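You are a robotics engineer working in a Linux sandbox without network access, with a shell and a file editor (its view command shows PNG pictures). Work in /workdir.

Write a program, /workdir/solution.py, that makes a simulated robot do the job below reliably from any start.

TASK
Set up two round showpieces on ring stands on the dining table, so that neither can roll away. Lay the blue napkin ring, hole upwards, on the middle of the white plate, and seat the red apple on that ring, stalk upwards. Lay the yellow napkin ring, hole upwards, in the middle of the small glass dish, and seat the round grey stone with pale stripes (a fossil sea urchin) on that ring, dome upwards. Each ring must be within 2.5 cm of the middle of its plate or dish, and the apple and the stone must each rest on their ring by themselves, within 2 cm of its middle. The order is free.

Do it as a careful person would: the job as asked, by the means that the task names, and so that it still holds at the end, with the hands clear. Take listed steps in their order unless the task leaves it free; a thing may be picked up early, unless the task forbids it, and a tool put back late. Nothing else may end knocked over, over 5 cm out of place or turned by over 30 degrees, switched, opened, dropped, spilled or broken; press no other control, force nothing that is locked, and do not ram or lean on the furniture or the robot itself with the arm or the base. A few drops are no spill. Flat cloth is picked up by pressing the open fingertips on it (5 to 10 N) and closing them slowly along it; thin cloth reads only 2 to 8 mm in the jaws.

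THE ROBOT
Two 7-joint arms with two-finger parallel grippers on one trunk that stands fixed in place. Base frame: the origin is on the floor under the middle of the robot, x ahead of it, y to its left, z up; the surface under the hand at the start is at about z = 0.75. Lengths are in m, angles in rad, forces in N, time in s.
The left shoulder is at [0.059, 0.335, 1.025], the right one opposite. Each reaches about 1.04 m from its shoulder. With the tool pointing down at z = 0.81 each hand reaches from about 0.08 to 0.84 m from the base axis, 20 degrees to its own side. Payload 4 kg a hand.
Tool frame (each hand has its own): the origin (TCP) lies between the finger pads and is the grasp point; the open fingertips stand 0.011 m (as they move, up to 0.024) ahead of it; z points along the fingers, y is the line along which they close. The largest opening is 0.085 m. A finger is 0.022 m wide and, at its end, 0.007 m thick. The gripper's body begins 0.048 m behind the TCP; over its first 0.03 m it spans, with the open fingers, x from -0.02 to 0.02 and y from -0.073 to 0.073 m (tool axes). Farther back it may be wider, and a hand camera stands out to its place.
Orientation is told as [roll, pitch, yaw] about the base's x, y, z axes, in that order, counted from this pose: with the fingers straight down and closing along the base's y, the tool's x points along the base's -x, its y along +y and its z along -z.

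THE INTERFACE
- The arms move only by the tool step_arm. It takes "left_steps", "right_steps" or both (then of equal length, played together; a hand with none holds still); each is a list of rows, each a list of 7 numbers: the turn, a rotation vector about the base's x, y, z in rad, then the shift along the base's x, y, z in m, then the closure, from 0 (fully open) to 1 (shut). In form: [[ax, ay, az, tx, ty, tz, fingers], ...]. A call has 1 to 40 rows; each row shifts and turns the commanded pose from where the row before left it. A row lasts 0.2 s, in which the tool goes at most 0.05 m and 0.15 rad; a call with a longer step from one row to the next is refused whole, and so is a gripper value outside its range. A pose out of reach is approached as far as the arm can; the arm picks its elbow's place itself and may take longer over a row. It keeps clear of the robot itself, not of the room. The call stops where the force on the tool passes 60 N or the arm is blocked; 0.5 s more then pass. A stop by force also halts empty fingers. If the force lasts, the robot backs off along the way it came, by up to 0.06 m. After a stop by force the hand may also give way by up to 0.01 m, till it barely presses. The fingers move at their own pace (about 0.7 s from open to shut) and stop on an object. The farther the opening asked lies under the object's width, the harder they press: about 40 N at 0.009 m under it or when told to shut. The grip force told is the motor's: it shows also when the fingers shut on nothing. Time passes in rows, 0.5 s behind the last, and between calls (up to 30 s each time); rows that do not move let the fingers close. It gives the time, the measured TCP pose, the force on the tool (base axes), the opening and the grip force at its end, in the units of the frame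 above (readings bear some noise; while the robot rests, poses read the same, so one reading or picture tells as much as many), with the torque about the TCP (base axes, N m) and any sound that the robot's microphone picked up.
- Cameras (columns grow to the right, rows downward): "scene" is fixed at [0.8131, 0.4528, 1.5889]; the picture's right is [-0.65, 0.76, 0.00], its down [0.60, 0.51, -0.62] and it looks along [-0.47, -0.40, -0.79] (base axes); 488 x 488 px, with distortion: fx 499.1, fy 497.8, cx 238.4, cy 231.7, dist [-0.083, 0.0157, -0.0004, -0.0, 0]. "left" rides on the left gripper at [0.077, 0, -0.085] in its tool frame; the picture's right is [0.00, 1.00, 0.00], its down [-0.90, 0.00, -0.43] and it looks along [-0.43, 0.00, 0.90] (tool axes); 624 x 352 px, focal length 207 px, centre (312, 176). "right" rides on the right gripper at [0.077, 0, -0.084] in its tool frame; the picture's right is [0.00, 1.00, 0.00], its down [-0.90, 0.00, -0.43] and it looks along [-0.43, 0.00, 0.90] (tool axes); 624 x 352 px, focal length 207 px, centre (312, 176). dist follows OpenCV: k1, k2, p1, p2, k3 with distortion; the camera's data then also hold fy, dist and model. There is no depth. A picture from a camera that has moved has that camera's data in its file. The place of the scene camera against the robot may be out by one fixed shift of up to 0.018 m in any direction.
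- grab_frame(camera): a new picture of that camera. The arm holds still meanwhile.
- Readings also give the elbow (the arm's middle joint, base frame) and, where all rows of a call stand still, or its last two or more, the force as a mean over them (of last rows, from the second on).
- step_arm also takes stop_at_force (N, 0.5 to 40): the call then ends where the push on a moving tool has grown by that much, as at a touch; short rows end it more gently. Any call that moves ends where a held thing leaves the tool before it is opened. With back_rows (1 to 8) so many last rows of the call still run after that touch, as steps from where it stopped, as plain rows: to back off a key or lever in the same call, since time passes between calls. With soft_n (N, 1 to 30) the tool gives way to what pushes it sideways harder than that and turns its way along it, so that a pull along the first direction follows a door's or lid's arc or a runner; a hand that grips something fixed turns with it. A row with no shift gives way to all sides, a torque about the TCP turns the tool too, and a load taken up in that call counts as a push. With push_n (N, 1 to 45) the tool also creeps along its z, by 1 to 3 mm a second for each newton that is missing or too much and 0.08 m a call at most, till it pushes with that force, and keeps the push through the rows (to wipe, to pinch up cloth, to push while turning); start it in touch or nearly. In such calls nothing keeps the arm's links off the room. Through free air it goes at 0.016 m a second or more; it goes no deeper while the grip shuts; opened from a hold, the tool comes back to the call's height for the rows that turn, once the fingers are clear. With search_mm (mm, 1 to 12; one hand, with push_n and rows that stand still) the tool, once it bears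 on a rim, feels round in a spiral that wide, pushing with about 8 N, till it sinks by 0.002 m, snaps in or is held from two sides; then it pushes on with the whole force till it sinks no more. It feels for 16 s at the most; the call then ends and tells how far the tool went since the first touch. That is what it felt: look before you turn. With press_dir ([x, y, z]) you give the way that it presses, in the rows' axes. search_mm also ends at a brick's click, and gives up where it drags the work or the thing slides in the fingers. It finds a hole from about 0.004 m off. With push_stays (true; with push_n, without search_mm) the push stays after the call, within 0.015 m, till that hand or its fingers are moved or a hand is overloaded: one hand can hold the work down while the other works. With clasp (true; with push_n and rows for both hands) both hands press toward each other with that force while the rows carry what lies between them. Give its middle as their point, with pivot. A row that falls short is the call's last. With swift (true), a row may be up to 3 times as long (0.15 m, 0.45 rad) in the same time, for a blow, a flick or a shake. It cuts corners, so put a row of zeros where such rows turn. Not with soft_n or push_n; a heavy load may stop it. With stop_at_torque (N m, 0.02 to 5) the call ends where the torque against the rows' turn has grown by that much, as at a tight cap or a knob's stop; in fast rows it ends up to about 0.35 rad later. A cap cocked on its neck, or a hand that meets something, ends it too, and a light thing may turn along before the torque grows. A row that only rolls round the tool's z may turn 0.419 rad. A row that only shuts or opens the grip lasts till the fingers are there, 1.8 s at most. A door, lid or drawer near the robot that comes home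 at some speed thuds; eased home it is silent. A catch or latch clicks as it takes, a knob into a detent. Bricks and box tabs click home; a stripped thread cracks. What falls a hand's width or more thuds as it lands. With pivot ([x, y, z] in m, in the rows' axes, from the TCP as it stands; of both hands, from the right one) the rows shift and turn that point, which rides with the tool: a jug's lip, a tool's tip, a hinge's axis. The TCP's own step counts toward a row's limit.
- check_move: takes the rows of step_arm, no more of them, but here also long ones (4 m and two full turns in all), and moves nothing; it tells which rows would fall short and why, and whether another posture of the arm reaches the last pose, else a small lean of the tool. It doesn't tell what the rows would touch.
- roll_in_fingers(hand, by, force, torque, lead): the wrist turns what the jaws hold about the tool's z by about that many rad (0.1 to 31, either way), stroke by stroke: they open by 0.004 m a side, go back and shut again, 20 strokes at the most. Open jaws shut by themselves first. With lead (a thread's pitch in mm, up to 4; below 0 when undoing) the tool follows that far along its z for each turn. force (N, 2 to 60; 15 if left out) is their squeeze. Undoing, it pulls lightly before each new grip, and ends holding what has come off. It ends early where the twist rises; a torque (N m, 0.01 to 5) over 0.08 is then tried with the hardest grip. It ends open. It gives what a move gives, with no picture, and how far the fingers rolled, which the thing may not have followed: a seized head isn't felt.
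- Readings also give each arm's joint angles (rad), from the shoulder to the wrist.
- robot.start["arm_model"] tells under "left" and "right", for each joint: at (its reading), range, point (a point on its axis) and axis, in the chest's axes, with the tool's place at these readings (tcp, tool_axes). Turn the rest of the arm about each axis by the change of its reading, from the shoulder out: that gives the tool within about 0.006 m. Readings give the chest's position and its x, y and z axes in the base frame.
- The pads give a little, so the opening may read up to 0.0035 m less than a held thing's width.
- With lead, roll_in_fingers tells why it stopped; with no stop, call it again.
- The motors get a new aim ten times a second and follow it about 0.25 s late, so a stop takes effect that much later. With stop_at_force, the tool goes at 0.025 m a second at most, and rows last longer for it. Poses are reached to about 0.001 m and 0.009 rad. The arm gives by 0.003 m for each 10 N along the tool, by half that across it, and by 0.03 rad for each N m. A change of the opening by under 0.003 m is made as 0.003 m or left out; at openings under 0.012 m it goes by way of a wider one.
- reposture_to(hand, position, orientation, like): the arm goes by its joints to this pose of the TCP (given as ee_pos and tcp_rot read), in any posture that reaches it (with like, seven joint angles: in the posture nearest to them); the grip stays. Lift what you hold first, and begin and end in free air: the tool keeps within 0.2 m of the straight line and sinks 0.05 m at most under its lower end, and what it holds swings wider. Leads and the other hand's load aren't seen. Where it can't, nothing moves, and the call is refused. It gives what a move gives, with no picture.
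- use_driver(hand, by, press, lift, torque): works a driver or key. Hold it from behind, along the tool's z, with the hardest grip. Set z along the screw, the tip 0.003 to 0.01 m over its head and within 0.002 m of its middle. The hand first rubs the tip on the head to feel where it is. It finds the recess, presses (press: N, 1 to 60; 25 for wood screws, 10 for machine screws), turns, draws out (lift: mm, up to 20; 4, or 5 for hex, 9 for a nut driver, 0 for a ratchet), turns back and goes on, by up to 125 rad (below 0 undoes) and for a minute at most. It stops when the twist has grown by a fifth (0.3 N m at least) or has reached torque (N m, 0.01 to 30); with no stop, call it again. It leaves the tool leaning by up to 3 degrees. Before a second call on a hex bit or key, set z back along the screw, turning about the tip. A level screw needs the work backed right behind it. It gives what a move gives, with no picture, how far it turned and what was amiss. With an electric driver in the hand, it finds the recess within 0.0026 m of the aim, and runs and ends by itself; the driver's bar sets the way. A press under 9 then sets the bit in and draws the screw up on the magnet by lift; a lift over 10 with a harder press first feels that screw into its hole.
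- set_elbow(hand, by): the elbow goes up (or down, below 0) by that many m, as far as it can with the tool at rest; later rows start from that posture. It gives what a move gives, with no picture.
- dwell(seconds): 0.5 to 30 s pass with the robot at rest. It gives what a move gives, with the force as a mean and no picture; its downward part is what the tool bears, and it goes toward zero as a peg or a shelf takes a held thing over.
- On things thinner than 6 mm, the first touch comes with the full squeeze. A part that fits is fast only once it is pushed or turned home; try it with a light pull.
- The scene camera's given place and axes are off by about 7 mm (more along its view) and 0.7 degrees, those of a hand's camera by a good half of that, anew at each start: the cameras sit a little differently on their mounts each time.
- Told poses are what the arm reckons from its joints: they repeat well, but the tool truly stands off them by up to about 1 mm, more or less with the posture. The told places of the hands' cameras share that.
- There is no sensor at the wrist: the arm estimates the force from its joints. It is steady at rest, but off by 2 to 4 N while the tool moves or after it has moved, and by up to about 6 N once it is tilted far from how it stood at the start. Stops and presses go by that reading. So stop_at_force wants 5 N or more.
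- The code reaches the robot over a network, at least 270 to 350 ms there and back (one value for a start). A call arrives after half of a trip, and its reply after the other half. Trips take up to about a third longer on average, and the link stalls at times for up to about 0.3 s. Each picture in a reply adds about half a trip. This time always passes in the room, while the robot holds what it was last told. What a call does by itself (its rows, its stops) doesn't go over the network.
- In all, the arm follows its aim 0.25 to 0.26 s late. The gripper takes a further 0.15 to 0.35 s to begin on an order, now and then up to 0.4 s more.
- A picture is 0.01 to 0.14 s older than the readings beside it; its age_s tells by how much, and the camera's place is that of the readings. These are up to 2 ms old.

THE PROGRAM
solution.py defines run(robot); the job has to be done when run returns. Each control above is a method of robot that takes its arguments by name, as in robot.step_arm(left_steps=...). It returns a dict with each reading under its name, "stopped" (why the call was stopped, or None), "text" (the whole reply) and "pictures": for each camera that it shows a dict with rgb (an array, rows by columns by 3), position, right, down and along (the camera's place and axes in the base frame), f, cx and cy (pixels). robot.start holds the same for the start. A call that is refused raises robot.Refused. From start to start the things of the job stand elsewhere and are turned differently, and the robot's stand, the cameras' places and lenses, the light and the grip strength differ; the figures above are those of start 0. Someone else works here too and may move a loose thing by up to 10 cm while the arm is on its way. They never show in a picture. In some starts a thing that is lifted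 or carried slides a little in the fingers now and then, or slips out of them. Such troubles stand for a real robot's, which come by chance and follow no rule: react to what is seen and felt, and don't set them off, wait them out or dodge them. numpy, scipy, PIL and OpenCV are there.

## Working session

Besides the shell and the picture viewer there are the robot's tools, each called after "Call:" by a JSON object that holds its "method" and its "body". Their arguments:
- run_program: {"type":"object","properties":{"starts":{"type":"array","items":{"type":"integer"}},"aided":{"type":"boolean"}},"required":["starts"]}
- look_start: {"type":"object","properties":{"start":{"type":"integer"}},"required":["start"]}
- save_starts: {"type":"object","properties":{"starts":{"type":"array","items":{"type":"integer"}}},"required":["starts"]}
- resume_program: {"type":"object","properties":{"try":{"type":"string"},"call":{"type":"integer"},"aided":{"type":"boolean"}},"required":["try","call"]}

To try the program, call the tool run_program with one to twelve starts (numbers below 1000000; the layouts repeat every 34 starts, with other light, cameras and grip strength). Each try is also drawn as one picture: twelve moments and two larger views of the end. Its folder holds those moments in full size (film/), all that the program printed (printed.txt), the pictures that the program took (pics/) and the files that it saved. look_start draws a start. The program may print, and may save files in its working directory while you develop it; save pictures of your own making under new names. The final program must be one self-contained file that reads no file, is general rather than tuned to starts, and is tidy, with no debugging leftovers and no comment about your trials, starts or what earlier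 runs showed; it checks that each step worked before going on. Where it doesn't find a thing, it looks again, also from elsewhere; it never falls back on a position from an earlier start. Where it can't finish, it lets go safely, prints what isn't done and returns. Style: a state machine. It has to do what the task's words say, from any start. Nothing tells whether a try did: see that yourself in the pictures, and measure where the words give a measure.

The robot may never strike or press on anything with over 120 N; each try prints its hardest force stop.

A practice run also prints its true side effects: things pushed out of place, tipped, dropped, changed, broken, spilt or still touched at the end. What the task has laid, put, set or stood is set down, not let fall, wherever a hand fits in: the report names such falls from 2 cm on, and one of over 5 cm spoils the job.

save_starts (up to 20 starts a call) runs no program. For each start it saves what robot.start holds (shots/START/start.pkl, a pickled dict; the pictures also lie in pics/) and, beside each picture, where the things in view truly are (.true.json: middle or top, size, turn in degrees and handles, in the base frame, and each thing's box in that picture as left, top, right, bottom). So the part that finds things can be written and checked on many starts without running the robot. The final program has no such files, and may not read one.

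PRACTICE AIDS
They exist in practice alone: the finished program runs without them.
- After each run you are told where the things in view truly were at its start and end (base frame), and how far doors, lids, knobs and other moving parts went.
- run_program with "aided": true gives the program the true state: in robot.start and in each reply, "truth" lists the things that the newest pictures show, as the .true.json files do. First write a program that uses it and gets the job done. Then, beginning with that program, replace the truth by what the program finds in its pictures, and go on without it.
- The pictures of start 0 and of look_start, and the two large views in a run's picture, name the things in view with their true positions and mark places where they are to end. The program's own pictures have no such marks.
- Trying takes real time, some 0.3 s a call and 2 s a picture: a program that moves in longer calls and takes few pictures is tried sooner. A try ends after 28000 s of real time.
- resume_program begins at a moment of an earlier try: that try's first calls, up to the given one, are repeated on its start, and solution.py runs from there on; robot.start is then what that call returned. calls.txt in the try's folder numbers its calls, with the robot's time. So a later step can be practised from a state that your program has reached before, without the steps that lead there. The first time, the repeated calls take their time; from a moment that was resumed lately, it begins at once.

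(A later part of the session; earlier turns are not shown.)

```bash
cd /workdir; ls; ls dev runs; cat dev/aided.py; cat dev/lib.py
```

```text
dev
pics
runs
shots
solution.py
start0
dev:
aided.py
calib_truth.py
cols.py
drops.py
fing.py
fing2.py
fing3.py
lib.py
m1.png
m2.png
m3.png
mont.py
prof.py
showlog.py
true_corr.pkl
v0.py

runs:
002_start0
003_start0
003_start12
004_start1
004_start10
004_start11
004_start13
004_start2
004_start3
004_start4
004_start5
004_start6
004_start7
004_start8
004_start9
005_start16
005_start2
006_start16
006_start2
007_start16
007_start2
import numpy as np, pickle
from scipy.spatial.transform import Rotation
import builtins
OUT=open('out.txt','w')
def print(*a): builtins.print(*a,file=OUT,flush=True)
class Lost(Exception): pass
R0=np.diag([-1.,1,-1]); TABLE=0.75
def tool_axes(heading, lean):
    h=np.array([np.cos(heading),np.sin(heading),0]); up=np.array([0,0,1.])
    x=np.cos(lean)*h+np.sin(lean)*up; z=np.sin(lean)*h-np.cos(lean)*up
    return np.column_stack([x,np.cross(z,x),z])
def tip_ahead(w): return float(np.interp(w,[0,0.016,0.0425,0.0464,0.06,0.077,0.085],[0.0243,0.0241,0.0222,0.0217,0.0191,0.0143,0.011]))
class Hand:
    def __init__(s,job,name):
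        s.job=job; s.name=name; st=job.reading
        s.aim=np.array(st[name+'_ee_pos']); s.aim_axes=s.axes
        m=st['arm_model'][name]
        s.shoulder=np.array(st['chest position'])+m['point'][1]
        s.heading=np.pi*np.sign(m['at'][6]*m['axis'][6][2]); s.lean=0.; s.opening=0.085
    @property
    def pos(s): return np.array(s.job.reading[s.name+'_ee_pos'])
    @property
    def axes(s): return Rotation.from_euler('xyz',s.job.reading[s.name+'_tcp_rot']).as_matrix()@R0
    @property
    def width(s): return s.job.reading[s.name+'_gripper_width']
    def rows(s,pos,heading=None,lean=None,step=0.03,n=None):
        heading=s.heading if heading is None else heading; lean=s.lean if lean is None else lean
        d=np.array(pos)-s.aim
        n=n or int(max(1,np.ceil(np.linalg.norm(d)/step),np.ceil(np.hypot(heading-s.heading,lean-s.lean)/0.13)))
        rows=[]; A=s.aim_axes
        for i in range(1,n+1):
            B=tool_axes(s.heading+(heading-s.heading)*i/n,s.lean+(lean-s.lean)*i/n)
            rows.append([*map(float,Rotation.from_matrix(B@A.T).as_rotvec()),*map(float,d/n),float(np.clip(1-s.opening/0.085,0,1))]); A=B
        s.aim=np.array(pos,float); s.aim_axes=A; s.heading=heading; s.lean=lean
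        return rows
    def move(s,pos,heading=None,lean=None,step=0.03,**kw):
        a=s.aim.copy()
        r=s.job.call('step_arm',**{s.name+'_steps':s.rows(pos,heading,lean,step)},**kw)
        if r['stopped'] and 'measured' not in r['stopped']:
            d=s.aim-a; s.aim=a+d*np.clip((s.pos-a)@d/max(d@d,1e-12),0,1)
        elif r['stopped'] or np.linalg.norm(s.pos-s.aim)>0.004: s.aim=s.pos; s.aim_axes=s.axes
        print(s.name,'%.1f'%r['time_s'],'to',np.round(pos,4),'err',np.round((s.pos-pos)*1000,1),'rot %.3f'%Rotation.from_matrix(s.axes@s.aim_axes.T).magnitude(),'F',r[s.name+'_contact_force'],'w',s.width,r[s.name+'_gripper_force'],r['stopped'],[l for l in r['text'].split('\n') if not l.startswith(('time','left','right','chest','stopped'))])
        if getattr(s,'holding',False) and r[s.name+'_gripper_force']<5:
            s.holding=False; raise Lost()
        return r
    def grip(s,w):
        s.opening=w; return s.move(s.aim)
    def bearing(s,p): return np.arctan2(p[1]-s.shoulder[1],p[0]-s.shoulder[0])
    def stretch(s,p,heading,lean): return np.linalg.norm(np.array(p)-0.3095*tool_axes(heading,lean)[:,2]-s.shoulder)
class Job:
    def __init__(s,robot):
        s.robot=robot; s.reading=robot.start; s.log=[]; s.truth=robot.start['truth']
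        s.h={n:Hand(s,n) for n in('left','right')}
        s.w={}
        rings=sorted([t['centre'] for t in s.truth if t['name']=='napkin ring'],key=lambda c:c[1])
        s.w['yellow']=np.array(rings[-1]); s.w['blue']=np.array(rings[-2])
        s.update()
        for c in('scene','left','right'): s.log.append(dict(tag='start',cam=c,pic=robot.start['pictures'][c],reading={k:v for k,v in s.reading.items() if k!='pictures'},truth=s.truth,w=dict(s.w)))
    def update(s):
        for t in s.truth:
            k={'apple':'apple','fossil sea urchin':'stone','glass dish':'dish','dinner plate':'plate'}.get(t['name'])
            if t['name']=='napkin ring':
                c=np.array(t['centre'])
                for kk in('blue','yellow'):
                    if np.linalg.norm(c-s.w[kk])<0.12 and (kk=='yellow' or min(np.linalg.norm(np.array(u['centre'])-s.w[kk]) for u in s.truth if u['name']=='napkin ring')>=np.linalg.norm(c-s.w[kk])): k=kk
            if k: s.w[k]=np.array(t['centre']); s.w[k+'_tilt']=t['tilt']
    def call(s,f,**kw):
        s.reading=getattr(s.robot,f)(**kw); return s.reading
    def look(s,cam,tag):
        r=s.robot.grab_frame(camera=cam); s.truth=r['truth']; s.update()
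        s.log.append(dict(tag=tag,cam=cam,pic=r['pictures'][cam],reading=s.reading,truth=s.truth,w=dict(s.w)))
    def carry(s,hn,what,*a):
        for _ in range(3):
            try: return s.carry1(hn,what,*a)
            except Lost:
                h=s.h[hn]; print('LOST',what,h.pos); builtins.print('LOST',what,h.pos); print(s.reading['text'])
                s.look(hn,what+' lost'); s.look('scene',what+' lost'); h.grip(0.085); h.move([*h.aim[:2],0.92]); s.look(hn,what+' lost2'); print('LOST at',s.w[what],s.w[what+'_tilt'])
    def carry1(s,hn,what,dest,grip_h,width,preopen,dest_z,half):
        h=s.h[hn]
        for _ in range(3):
            p=s.w[what].copy(); d=s.w[dest].copy()
            for lean in np.radians([15,20,25,30,35]):
                if all(h.stretch([q[0],q[1],0.90],h.bearing(q),lean)<0.715 for q in(p,d)): break
            print('--',what,'lean',np.degrees(lean))
            h.move([*h.aim[:2],max(h.aim[2],0.90)])
            hd=h.bearing(p); A=tool_axes(hd,lean)
            contact=np.array([p[0],p[1],p[2]-half+grip_h])
            ahead=tip_ahead(width)-{'apple':0.012,'stone':0.002}.get(what,0.006)
            g=contact-ahead*A[:,2]
            h.opening=preopen
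            h.move([*g[:2],0.90],hd,lean); s.look(hn,what+' hover')
            print('hover sees',s.w[what]-p); h.move(g+[0,0,0.055]); s.look(hn,what+' near')
            if np.linalg.norm(s.w[what]-p)<0.002: break
            print('MOVED',what,p,s.w[what]); builtins.print('MOVED',what,p,s.w[what])
        h.move(g,step=0.005,stop_at_force=10); s.look(hn,what+' at')
        print('before',s.w[what],p)
        h.grip(width-0.013); h.holding=True
        h.move(g+[0,0,0.05],step=0.015); s.w[what]=p+[0,0,0.05]; s.look(hn,what+' lifted')
        off=h.axes.T@(s.w[what]-h.pos); print('in hand',np.round(off,4),'expected',np.round(A.T@(p-g),4),s.w[what+'_tilt'])
        d=s.w[dest].copy(); hd=h.bearing(d); A=tool_axes(hd,lean)
        q=np.array([d[0],d[1],dest_z+half])-A@off
        top=max(q[2],g[2])+0.06
        back=0.04*np.array([np.cos(hd),np.sin(hd),0])
        h.move([*g[:2],top]); h.move([*(q-back)[:2],top],hd); s.w[what]=h.pos+A@off; s.look(hn,what+' short')
        h.move([*q[:2],top]); s.w[what]=h.pos+A@off; s.look(hn,what+' over')
        off=h.axes.T@(s.w[what]-h.pos); print('in hand',np.round(off,4),s.w[what+'_tilt'])
        d=s.w[dest].copy(); q=np.array([d[0],d[1],dest_z+half])-A@off
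        h.move(q+[0,0,0.015],step=0.015); s.look(hn,what+' low')
        h.move(q-[0,0,0.012],step=0.001,stop_at_force=5); print('touch',h.pos[2]-q[2])
        s.look(hn,what+' touch'); print(s.w[what],s.w[what+'_tilt'])
        h.holding=False; h.grip(min(0.085,width+0.018))
        h.move(h.aim+[0,0,0.02],step=0.01); h.move([*h.aim[:2],0.89]); s.look(hn,what+' after'); print('placed',s.w[what],s.w[what+'_tilt'],s.w[dest])
    def park(s,hn):
        h=s.h[hn]; h.opening=0.085
        h.move([*h.aim[:2],0.92]); h.move([0.55,0.25*np.sign(h.shoulder[1]),1.0],0.,np.radians(25))
    def run(s):
        for hn in s.h:
            h=s.h[hn]; h.move([0.55,0.25*np.sign(h.shoulder[1]),1.0],0.,np.radians(25))
        for c in('scene','left','right'): s.look(c,'survey')
        s.carry('right','blue','plate',0.013,0.046,0.075,0.755,0.013); s.park('right'); s.look('scene','park'); s.look('right','park')
        s.carry('left','apple','blue',0.036,0.075,0.085,0.781,0.0325); s.look('scene','apple done')
        s.carry('left','yellow','dish',0.013,0.046,0.075,0.754,0.013)
        s.carry('left','stone','yellow',0.008,0.042,0.075,0.780,0.0135); s.park('left')
        for c in('scene','left','right'): s.look(c,'end')
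def run(robot):
    j=Job(robot)
    try: j.run()
    finally: pickle.dump(j.log,open('log.pkl','wb'))
import json,pickle,cv2,numpy as np
from scipy.spatial.transform import Rotation as Rot
R0=np.diag([-1.,1,-1])
def start(s): return pickle.load(open(f'/workdir/shots/{s}/start.pkl','rb'))
def proj(p,P):
    P=np.atleast_2d(P)-p['position']
    x,y,z=P@p['right'],P@p['down'],P@p['along']
    x,y=x/z,y/z
    if 'dist' in p:
        k=p['dist']; r=x*x+y*y; g=1+k[0]*r+k[1]*r*r+k[4]*r**3
        x,y=x*g+2*k[2]*x*y+k[3]*(r+2*x*x),y*g+k[2]*(r+2*y*y)+2*k[3]*x*y
    return np.c_[p['cx']+p['f']*x,p['cy']+p.get('fy',p['f'])*y]
def grid(ims,nc):
    ims=list(ims)
    while len(ims)%nc: ims.append(np.zeros_like(ims[0]))
    return np.vstack([np.hstack(ims[i:i+nc]) for i in range(0,len(ims),nc)])
import glob
def logs(pat='00[34]_start*'):
    for d in sorted(glob.glob('/workdir/runs/'+pat)):
        try: yield d.split('/')[-1],pickle.load(open(d+'/log.pkl','rb'))
        except FileNotFoundError: pass
def true_things(e):
    out={}
    for t in e['truth']:
        if 'centre' not in t: continue
        k={'apple':'apple','fossil sea urchin':'stone','glass dish':'dish','dinner plate':'plate','chequered mug':'mug'}.get(t['name']); c=np.array(t['centre'])
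        if t['name']=='napkin ring':
            k='white'
            for kk in('blue','yellow'):
                if np.linalg.norm(c-e['w'][kk])<0.002: k=kk
        if k=='mug':
            a=np.radians(t['yaw']); c=c-0.0195*np.array([np.cos(a),np.sin(a),0])
        if k: out[k]=c
    return out
def tool(e):
    r=e['reading']; h=e['cam']
    return np.array(r[h+'_ee_pos']),Rot.from_euler('xyz',r[h+'_tcp_rot']).as_matrix()@R0
def crop(p,c,half,n=200):
    u=proj(p,c)[0]; sc=p['f']/((c-p['position'])@p['along']); k=n/(2*half*sc)
    M=np.array([[k,0,n/2-k*u[0]],[0,k,n/2-k*u[1]]])
    return cv2.warpAffine(p['rgb'][...,::-1],M,(n,n),flags=cv2.INTER_CUBIC),M
def mounted(L):
    """replace told hand camera poses by TCP reading x start mount"""
    M={}
    for e in L:
        if e['cam']=='scene': continue
        t,R=tool(e); p=e['pic']
        if e['cam'] not in M: M[e['cam']]=(R.T@(p['position']-t),R.T@np.column_stack([p['right'],p['down'],p['along']]))
        o,A=M[e['cam']]; p['position']=t+R@o; p['right'],p['down'],p['along']=(R@A).T
    return L
```

```bash
cd /workdir; cat dev/v0.py; cat dev/fing3.py; cat dev/calib_truth.py; cat dev/drops.py
```

```text
import numpy as np, cv2
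from scipy.spatial.transform import Rotation
UP=np.array([0,0,1.])
def unit(v): return v/np.linalg.norm(v,axis=-1,keepdims=True)
def sample(image,px):
    px=np.asarray(px,np.float32); flat=px.reshape(-1,2); n=len(flat)
    pad=np.zeros((-n%1000,2),np.float32)
    out=cv2.remap(image,np.vstack([flat,pad]).reshape(-1,1000,2),None,cv2.INTER_LINEAR,borderMode=cv2.BORDER_CONSTANT)
    return out.reshape(-1,*image.shape[2:])[:n].reshape(px.shape[:-1]+image.shape[2:])
class View:
    def __init__(s,p,corr=None):
        s.rgb=p['rgb']; s.position=np.array(p['position'],float); s.axes=Rotation.from_matrix(np.column_stack([p['right'],p['down'],p['along']])).as_matrix()
        s.f=np.array([p['f'],p.get('fy',p['f'])]); s.c=np.array([p['cx'],p['cy']])-0.5; s.dist=p.get('dist')
        if corr is not None: s.correct(corr)
        im=cv2.GaussianBlur(s.rgb.astype(np.float32),(0,0),0.7); s.im=im
        r,g,b=cv2.split(np.sqrt(im)*16)
        ch=cv2.merge([(r+g+b)/3,1.2*(r-g),0.7*(r+g)-1.4*b])
        gx=cv2.Scharr(ch,cv2.CV_32F,1,0,scale=1/32); gy=cv2.Scharr(ch,cv2.CV_32F,0,1,scale=1/32)
        s.J=cv2.merge([(gx*gx-gy*gy).sum(2),2*(gx*gy).sum(2)])
        s.clear=np.ones(im.shape[:2],np.float32); s.clear[:2]=0; s.clear[-2:]=0; s.clear[:,:2]=0; s.clear[:,-2:]=0
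    def correct(s,c):
        s.position=s.position+s.axes@c[:3]; s.axes=s.axes@Rotation.from_rotvec(c[3:]).as_matrix()
    def project(s,P):
        q=(P-s.position)@s.axes; u=q[...,:2]/np.maximum(q[...,2:],1e-3)
        if s.dist is not None:
            r=np.minimum((u*u).sum(-1,keepdims=True),1.5); u=u*(1+s.dist[0]*r+s.dist[1]*r*r)
        return u*s.f+s.c
    def edge(s,px,n):
        J=sample(s.J,px); g=np.sqrt(np.maximum(J[...,0]*(n[:,0]**2-n[:,1]**2)+J[...,1]*2*n[:,0]*n[:,1],0))
        return g/(g+10)
def lathe(profile,n=72):
    a=np.linspace(0,2*np.pi,n,endpoint=False); pr=np.array(profile)/1000
    return np.stack([np.outer(pr[:,0],np.cos(a)),np.outer(pr[:,0],np.sin(a)),np.repeat(pr[:,1:],n,1)],-1).reshape(-1,3)
def outline(v,pts,c,K=48):
    a=np.linspace(0,2*np.pi,K,endpoint=False); n=np.c_[np.cos(a),np.sin(a)]
    return pts[np.argmax(v.project(pts+c)@n.T,0)],n
def rim(v,r,z,c,K=36):
    p=lathe([(r,z)],K); u=v.project(p+c); t=unit(np.roll(u,-1,0)-np.roll(u,1,0))
    return p,np.c_[t[:,1],-t[:,0]]
PROF={'ring':[(19.5,-13),(21.5,-10),(22.5,-5),(22.8,0),(22.5,5),(21.5,10),(19.5,13)],
 'apple':[(19,-32),(26,-28),(32,-18),(35.5,-6),(36.5,4),(35.5,15),(32,24),(26,30),(19,32)],
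 'stone':[(16,-13.5),(19.5,-11),(21,-6),(19.8,0),(16.5,6),(11,11),(4,13.5)],
 'dish':[(28,-16),(59,16)],'plate':[(60,-11),(114.5,10)],'mug':[(42,-50),(43,50)]}
KIND={'blue':'ring','yellow':'ring','white':'ring'}
def fit(v,name,c,free=False,span=0.010):
    k=KIND.get(name,name); pts=lathe(PROF[k],180 if k in('plate','dish') else 72); c=c.copy()
    for it in range(4):
        p,n=outline(v,pts,c)
        if k=='ring': p2,n2=rim(v,16.5,13,c); p=np.vstack([p,p2]); n=np.vstack([n,n2])
        g=np.linspace(-span,span,15 if it==0 else 7)
        ray=c-v.position; ray/=abs(ray[2])
        G=np.stack(np.meshgrid(g,g,g*2 if free and it else [0],indexing='ij'),-1).reshape(-1,3)
        C=c+G*[1,1,0]+G[:,2:]*ray
        px=v.project(C[:,None]+p); w=sample(v.clear,px); sc=(v.edge(px,n)*w).sum(1)/np.maximum(w.sum(1),0.5*len(p))
        i=np.argmax(sc); c=C[i]; span=(g[1]-g[0])*1.2
    return c,sc[i],w[i].mean()
import sys; sys.path.insert(0,'/workdir/dev')
from lib import *; from v0 import *
np.set_printoptions(suppress=True,linewidth=200)
C=pickle.load(open('dev/true_corr.pkl','rb'))
SEG=np.array([((11,50,-25),(11,50,7)),((11,44.1,-25),(11,44.1,7)),((11,45,-27),(11,49,-27)),((11,45,8.5),(11,49,8.5)),
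((-11,43,-22),(-11,43,6)),((-9,43,10),(9,43,10)),((11,36.7,-41),(11,26.7,-53)),((11,7,-49.5),(11,14,-49.5))])
def pts(SEG):
    S=np.concatenate([SEG,SEG*[1,-1,1]])/1000
    P=[];T=[]
    for a,b in S:
        n=max(4,int(np.linalg.norm(b-a)/0.003)); P.append(np.linspace(a,b,n)); T.append(np.tile(unit(b-a),(n,1)))
    return np.vstack(P),np.vstack(T)
def calib(views,P,T):
    sh=np.zeros(3); span=np.array([.012,.012,.02]); out=None
    for it,n in enumerate([21,9,9]):
        g=np.linspace(-1,1,n); G=sh+np.stack(np.meshgrid(g,g,g,indexing='ij'),-1).reshape(-1,3)*span
        sc=0
        for v,t,R in views:
            W=P@R.T+t; d=unit(v.project(W+1e-3*T@R.T)-v.project(W)); nn=np.c_[d[:,1],-d[:,0]]
            sc=sc+v.edge(v.project(W[None]-(G@v.axes.T)[:,None]),nn).mean(1)
        i=np.argmax(sc); sh=G[i]; span=span*2/(n-1)*1.5
    return sh,sc[i]/len(views)
D=[]
for name,L in logs('00[34]*'):
    mounted(L)
    for h in('left','right'):
        es=[e for e in L if e['tag'] in('start','survey') and e['cam']==h]
        D.append((name,h,[(View(e['pic']),*tool(e)) for e in es],es))
P,T=pts(SEG); E=[]
for name,h,vs,es in D:
    sh,sc=calib(vs,P,T); s0,_=calib(vs[:1],P,T); s1,_=calib(vs[1:],P,T)
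    vt=View(es[1]['pic'],C[name,h]); ve=View(es[1]['pic'],np.r_[sh,0,0,0]); t,R=vs[1][1:]
    err=[]
    for q in([0,0,.012],[.02,0,.08]):
        W=R@q+t; err+=list(R.T@(ve.axes@((W-vt.position)@vt.axes)+ve.position-W)*1000)
    E.append(err); print(name,h,'%.2f'%sc,np.round(sh*1000,1),np.round((s0-s1)*1000,1),np.round(err,1))
print(np.mean(E,0).round(2),np.std(E,0).round(2))
import sys; sys.path.insert(0,'/workdir/dev')
from lib import *; from v0 import *
from scipy.optimize import least_squares
out={}
for name,L in logs('00[34]*'):
  mounted(L)
  for h in('left','right'):
    E=[e for e in L if e['cam']==h and any(t in e['tag'] for t in('start','survey','hover','near',' at','after','park','end','short'))]
    corr=np.zeros(6)
    for it in range(2):
        obs=[]
        for e in E:
            v=View(e['pic'],corr)
            for k,c in true_things(e).items():
                if k in('mug','stone'): continue
                u=v.project(c)
                if not(40<u[0]<584 and 25<u[1]<250) or (u[1]>190 and abs(u[0]-312)>40): continue
                m,sc,w=fit(v,k,c,span=0.013 if it==0 else 0.004)
                if sc>0.45 and w>0.8: obs.append((e['pic'],c,v.project(m),k,e['tag']))
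        base=[(np.array(o[0]['position']),Rotation.from_matrix(np.column_stack([o[0]['right'],o[0]['down'],o[0]['along']])).as_matrix()) for o in obs]
        Q=np.array([(o[1]-b[0])@b[1] for o,b in zip(obs,base)]); U=np.array([o[2] for o in obs])
        def res(x):
            q=(Q-x[:3])@Rotation.from_rotvec(x[3:6]).as_matrix()
            return ((q[:,:2]/q[:,2:]*206.8+[311.5,175.5]-U)*q[:,2:]/206.8*1000).ravel()
        r=least_squares(res,corr,loss='soft_l1',f_scale=0.7,x_scale=0.001); corr=r.x
    print(name,h,len(obs),np.round(corr[:3]*1000,1),np.round(np.degrees(corr[3:]),2),'med res mm %.2f'%np.median(np.abs(r.fun)))
    out[name,h]=corr
pickle.dump(out,open('/workdir/dev/true_corr.pkl','wb'))
import numpy as np, pickle
from scipy.spatial.transform import Rotation
import builtins
OUT=open('out.txt','w')
def print(*a): builtins.print(*a,file=OUT,flush=True)
class Lost(Exception): pass
R0=np.diag([-1.,1,-1]); TABLE=0.75
def tool_axes(heading, lean):
    h=np.array([np.cos(heading),np.sin(heading),0]); up=np.array([0,0,1.])
    x=np.cos(lean)*h+np.sin(lean)*up; z=np.sin(lean)*h-np.cos(lean)*up
    return np.column_stack([x,np.cross(z,x),z])
def tip_ahead(w): return float(np.interp(w,[0,0.016,0.0425,0.0464,0.06,0.077,0.085],[0.0243,0.0241,0.0222,0.0217,0.0191,0.0143,0.011]))
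class Hand:
    def __init__(s,job,name):
        s.job=job; s.name=name; st=job.reading
        s.aim=np.array(st[name+'_ee_pos']); s.aim_axes=s.axes
        m=st['arm_model'][name]
        s.shoulder=np.array(st['chest position'])+m['point'][1]
        s.heading=np.pi*np.sign(m['at'][6]*m['axis'][6][2]); s.lean=0.; s.opening=0.085
    @property
    def pos(s): return np.array(s.job.reading[s.name+'_ee_pos'])
    @property
    def axes(s): return Rotation.from_euler('xyz',s.job.reading[s.name+'_tcp_rot']).as_matrix()@R0
    @property
    def width(s): return s.job.reading[s.name+'_gripper_width']
    def rows(s,pos,heading=None,lean=None,step=0.03,n=None):
        heading=s.heading if heading is None else heading; lean=s.lean if lean is None else lean
        d=np.array(pos)-s.aim
        n=n or int(max(1,np.ceil(np.linalg.norm(d)/step),np.ceil(np.hypot(heading-s.heading,lean-s.lean)/0.13)))
        rows=[]; A=s.aim_axes
        for i in range(1,n+1):
            B=tool_axes(s.heading+(heading-s.heading)*i/n,s.lean+(lean-s.lean)*i/n)
            rows.append([*map(float,Rotation.from_matrix(B@A.T).as_rotvec()),*map(float,d/n),float(np.clip(1-s.opening/0.085,0,1))]); A=B
        s.aim=np.array(pos,float); s.aim_axes=A; s.heading=heading; s.lean=lean
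        return rows
    def move(s,pos,heading=None,lean=None,step=0.03,**kw):
        a=s.aim.copy()
        r=s.job.call('step_arm',**{s.name+'_steps':s.rows(pos,heading,lean,step)},**kw)
        if r['stopped'] and 'measured' not in r['stopped']:
            d=s.aim-a; s.aim=a+d*np.clip((s.pos-a)@d/max(d@d,1e-12),0,1)
        elif r['stopped'] or np.linalg.norm(s.pos-s.aim)>0.004: s.aim=s.pos; s.aim_axes=s.axes
        print(s.name,'%.1f'%r['time_s'],'to',np.round(pos,4),'err',np.round((s.pos-pos)*1000,1),'rot %.3f'%Rotation.from_matrix(s.axes@s.aim_axes.T).magnitude(),'F',r[s.name+'_contact_force'],'w',s.width,r[s.name+'_gripper_force'],r['stopped'],[l for l in r['text'].split('\n') if not l.startswith(('time','left','right','chest','stopped'))])
        if getattr(s,'holding',False) and r[s.name+'_gripper_force']<5:
            s.holding=False; raise Lost()
        return r
    def grip(s,w):
        s.opening=w; return s.move(s.aim)
    def bearing(s,p): return np.arctan2(p[1]-s.shoulder[1],p[0]-s.shoulder[0])
    def stretch(s,p,heading,lean): return np.linalg.norm(np.array(p)-0.3095*tool_axes(heading,lean)[:,2]-s.shoulder)
class Job:
    def __init__(s,robot):
        s.robot=robot; s.reading=robot.start; s.log=[]; s.truth=robot.start['truth']
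        s.h={n:Hand(s,n) for n in('left','right')}
        s.w={}
        rings=sorted([t['centre'] for t in s.truth if t['name']=='napkin ring'],key=lambda c:c[1])
        s.w['yellow']=np.array(rings[-1]); s.w['blue']=np.array(rings[-2])
        s.update()
        for c in('scene','left','right'): s.log.append(dict(tag='start',cam=c,pic=robot.start['pictures'][c],reading={k:v for k,v in s.reading.items() if k!='pictures'},truth=s.truth,w=dict(s.w)))
    def update(s):
        for t in s.truth:
            k={'apple':'apple','fossil sea urchin':'stone','glass dish':'dish','dinner plate':'plate'}.get(t['name'])
            if t['name']=='napkin ring':
                c=np.array(t['centre'])
                for kk in('blue','yellow'):
                    if np.linalg.norm(c-s.w[kk])<0.12 and (kk=='yellow' or min(np.linalg.norm(np.array(u['centre'])-s.w[kk]) for u in s.truth if u['name']=='napkin ring')>=np.linalg.norm(c-s.w[kk])): k=kk
            if k: s.w[k]=np.array(t['centre']); s.w[k+'_tilt']=t['tilt']
    def call(s,f,**kw):
        s.reading=getattr(s.robot,f)(**kw); return s.reading
    def look(s,cam,tag):
        r=s.robot.grab_frame(camera=cam); s.truth=r['truth']; s.update()
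        s.log.append(dict(tag=tag,cam=cam,pic=r['pictures'][cam],reading=s.reading,truth=s.truth,w=dict(s.w)))
    def carry(s,hn,what,*a):
        for _ in range(3):
            try: return s.carry1(hn,what,*a)
            except Lost:
                h=s.h[hn]; print('LOST',what,h.pos); builtins.print('LOST',what,h.pos); print(s.reading['text'])
                s.look(hn,what+' lost'); s.look('scene',what+' lost'); h.grip(0.085); h.move([*h.aim[:2],0.92]); s.look(hn,what+' lost2'); print('LOST at',s.w[what],s.w[what+'_tilt'])
    def carry1(s,hn,what,dest,grip_h,width,preopen,dest_z,half):
        h=s.h[hn]
        for _ in range(3):
            p=s.w[what].copy(); d=s.w[dest].copy()
            for lean in np.radians([15,20,25,30,35]):
                if all(h.stretch([q[0],q[1],0.90],h.bearing(q),lean)<0.715 for q in(p,d)): break
            print('--',what,'lean',np.degrees(lean))
            h.move([*h.aim[:2],max(h.aim[2],0.90)])
            hd=h.bearing(p); A=tool_axes(hd,lean)
            contact=np.array([p[0],p[1],p[2]-half+grip_h])
            ahead=tip_ahead(width)-{'apple':0.012,'stone':0.002}.get(what,0.006)
            g=contact-ahead*A[:,2]
            h.opening=preopen
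            h.move([*g[:2],0.90],hd,lean); s.look(hn,what+' hover')
            print('hover sees',s.w[what]-p); h.move(g+[0,0,0.055]); s.look(hn,what+' near')
            if np.linalg.norm(s.w[what]-p)<0.002: break
            print('MOVED',what,p,s.w[what]); builtins.print('MOVED',what,p,s.w[what])
        h.move(g,step=0.005,stop_at_force=10); s.look(hn,what+' at')
        print('before',s.w[what],p)
        h.grip(width-0.013); h.holding=True
        h.move(g+[0,0,0.05],step=0.015); s.w[what]=p+[0,0,0.05]; s.look(hn,what+' lifted')
        off=h.axes.T@(s.w[what]-h.pos); print('in hand',np.round(off,4),'expected',np.round(A.T@(p-g),4),s.w[what+'_tilt'])
        d=s.w[dest].copy(); hd=h.bearing(d); A=tool_axes(hd,lean)
        q=np.array([d[0],d[1],dest_z+half])-A@off
        top=max(q[2],g[2])+0.06
        back=0.04*np.array([np.cos(hd),np.sin(hd),0])
        h.move([*g[:2],top]); h.move([*(q-back)[:2],top],hd); s.w[what]=h.pos+A@off; s.look(hn,what+' short')
        h.move([*q[:2],top]); s.w[what]=h.pos+A@off; s.look(hn,what+' over')
        off=h.axes.T@(s.w[what]-h.pos); print('in hand',np.round(off,4),s.w[what+'_tilt'])
        d=s.w[dest].copy(); q=np.array([d[0],d[1],dest_z+half])-A@off
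        h.move(q+[0,0,0.015],step=0.015); s.look(hn,what+' low')
        h.move(q-[0,0,0.012],step=0.001,stop_at_force=5); print('touch',h.pos[2]-q[2])
        s.look(hn,what+' touch'); print(s.w[what],s.w[what+'_tilt'])
        h.holding=False; h.grip(min(0.085,width+0.018))
        h.move(h.aim+[0,0,0.02],step=0.01); h.move([*h.aim[:2],0.89]); s.look(hn,what+' after'); print('placed',s.w[what],s.w[what+'_tilt'],s.w[dest])
    def park(s,hn):
        h=s.h[hn]; h.opening=0.085
        h.move([*h.aim[:2],0.92]); h.move([0.55,0.25*np.sign(h.shoulder[1]),1.0],0.,np.radians(25))
    def state(s,what):
        n={'apple':'apple','stone':'fossil sea urchin'}.get(what,'napkin ring')
        c=[t for t in s.truth if t['name']==n and np.linalg.norm(np.array(t['centre'])-s.w[what])<0.002]
        return (c[0]['centre'],c[0]['tilt'],c[0]['yaw'],c[0]['foot_top_z']) if c else None
    def drop(s,hn,what,to,height,speed,lean0,lean1,tag):
        h=s.h[hn]; half,width={'apple':(0.0325,0.075),'stone':(0.0135,0.042)}.get(what,(0.013,0.046))
        s.look('scene',tag+' before')
        if s.w[what][2]<0.74 or s.w[what][0]>0.78 or s.w[what][0]<0.36: return
        for _ in range(3):
            p=s.w[what].copy(); hd=h.bearing(p); A=tool_axes(hd,lean0)
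            g=p+[0,0,{'apple':0.003,'stone':-0.004}.get(what,0)]-(tip_ahead(width)-{'apple':0.012,'stone':0.003}.get(what,0.006))*A[:,2]
            h.opening=0.085; h.move([*h.aim[:2],0.9]); h.move([*g[:2],0.9],hd,lean0); h.move(g+[0,0,0.06]); s.call('dwell',seconds=1); s.look(hn,tag+' near')
            if np.linalg.norm(s.w[what]-p)<0.002: break
        h.move(g,step=0.01); h.grip(0.01)
        h.move(g+[0,0,0.07],step=0.02)
        hd=h.bearing(to); B=tool_axes(hd,lean1); e=np.array([to[0],to[1],0.75+half+height])-B@(A.T@(p-g))
        d=speed*0.2*np.array([np.cos(hd+1.2),np.sin(hd+1.2),0])
        h.move([*(e-4*d)[:2],max(e[2],g[2]+0.07)],hd,lean1); h.move(e-4*d,step=0.01)
        rows=h.rows(e-2*d,n=2); h.opening=0.085; rows+=h.rows(e+2*d,n=4)
        s.call('step_arm',**{hn+'_steps':rows}); h.aim=h.pos; h.aim_axes=h.axes
        s.w[what]=np.array([to[0],to[1],0.77])
        h.move([*h.aim[:2],0.9]); h.move([to[0]-0.02,to[1],0.93],hd,0.35); s.call('dwell',seconds=3); s.look(hn,tag+' fallen'); s.look('scene',tag+' fallen')
        builtins.print(tag,what,'h',height,'v',speed,'turn',round(np.degrees(lean1-lean0)),'->',s.state(what),'dist %.3f'%np.linalg.norm(s.w[what][:2]-to))
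    def run(s):
        for hn in s.h:
            h=s.h[hn]; h.move([0.55,0.25*np.sign(h.shoulder[1]),1.0],0.,np.radians(25))
        for c in('scene','left','right'): s.look(c,'survey')
        s.h['right'].move([0.4,-0.45,1.0])
        what=['apple','stone','yellow'][int(round(s.robot.start['pictures']['scene']['f']*10))%3] if 0 else WHAT
        to=np.array([0.52,0.22]) if what=='yellow' else np.array([0.47,0.22])
        for i,(hh,v) in enumerate([(0.02,0.05),(0.03,0.1),(0.04,0.05),(0.05,0.1),(0.06,0.1)]): s.drop('left',what,to,hh,v,0.,0.,'drop%d'%i)
        to=np.array([0.55,0.25])
        for i,(a,b) in enumerate([(0.5,-0.2),(0.6,-0.6),(0.6,-0.6)]): s.drop('left',what,to,0.015,0.,a,b,'turn%d'%i)
def run(robot):
    j=Job(robot)
    try: j.run()
    finally: pickle.dump(j.log,open('log.pkl','wb'))

WHAT='apple'
```

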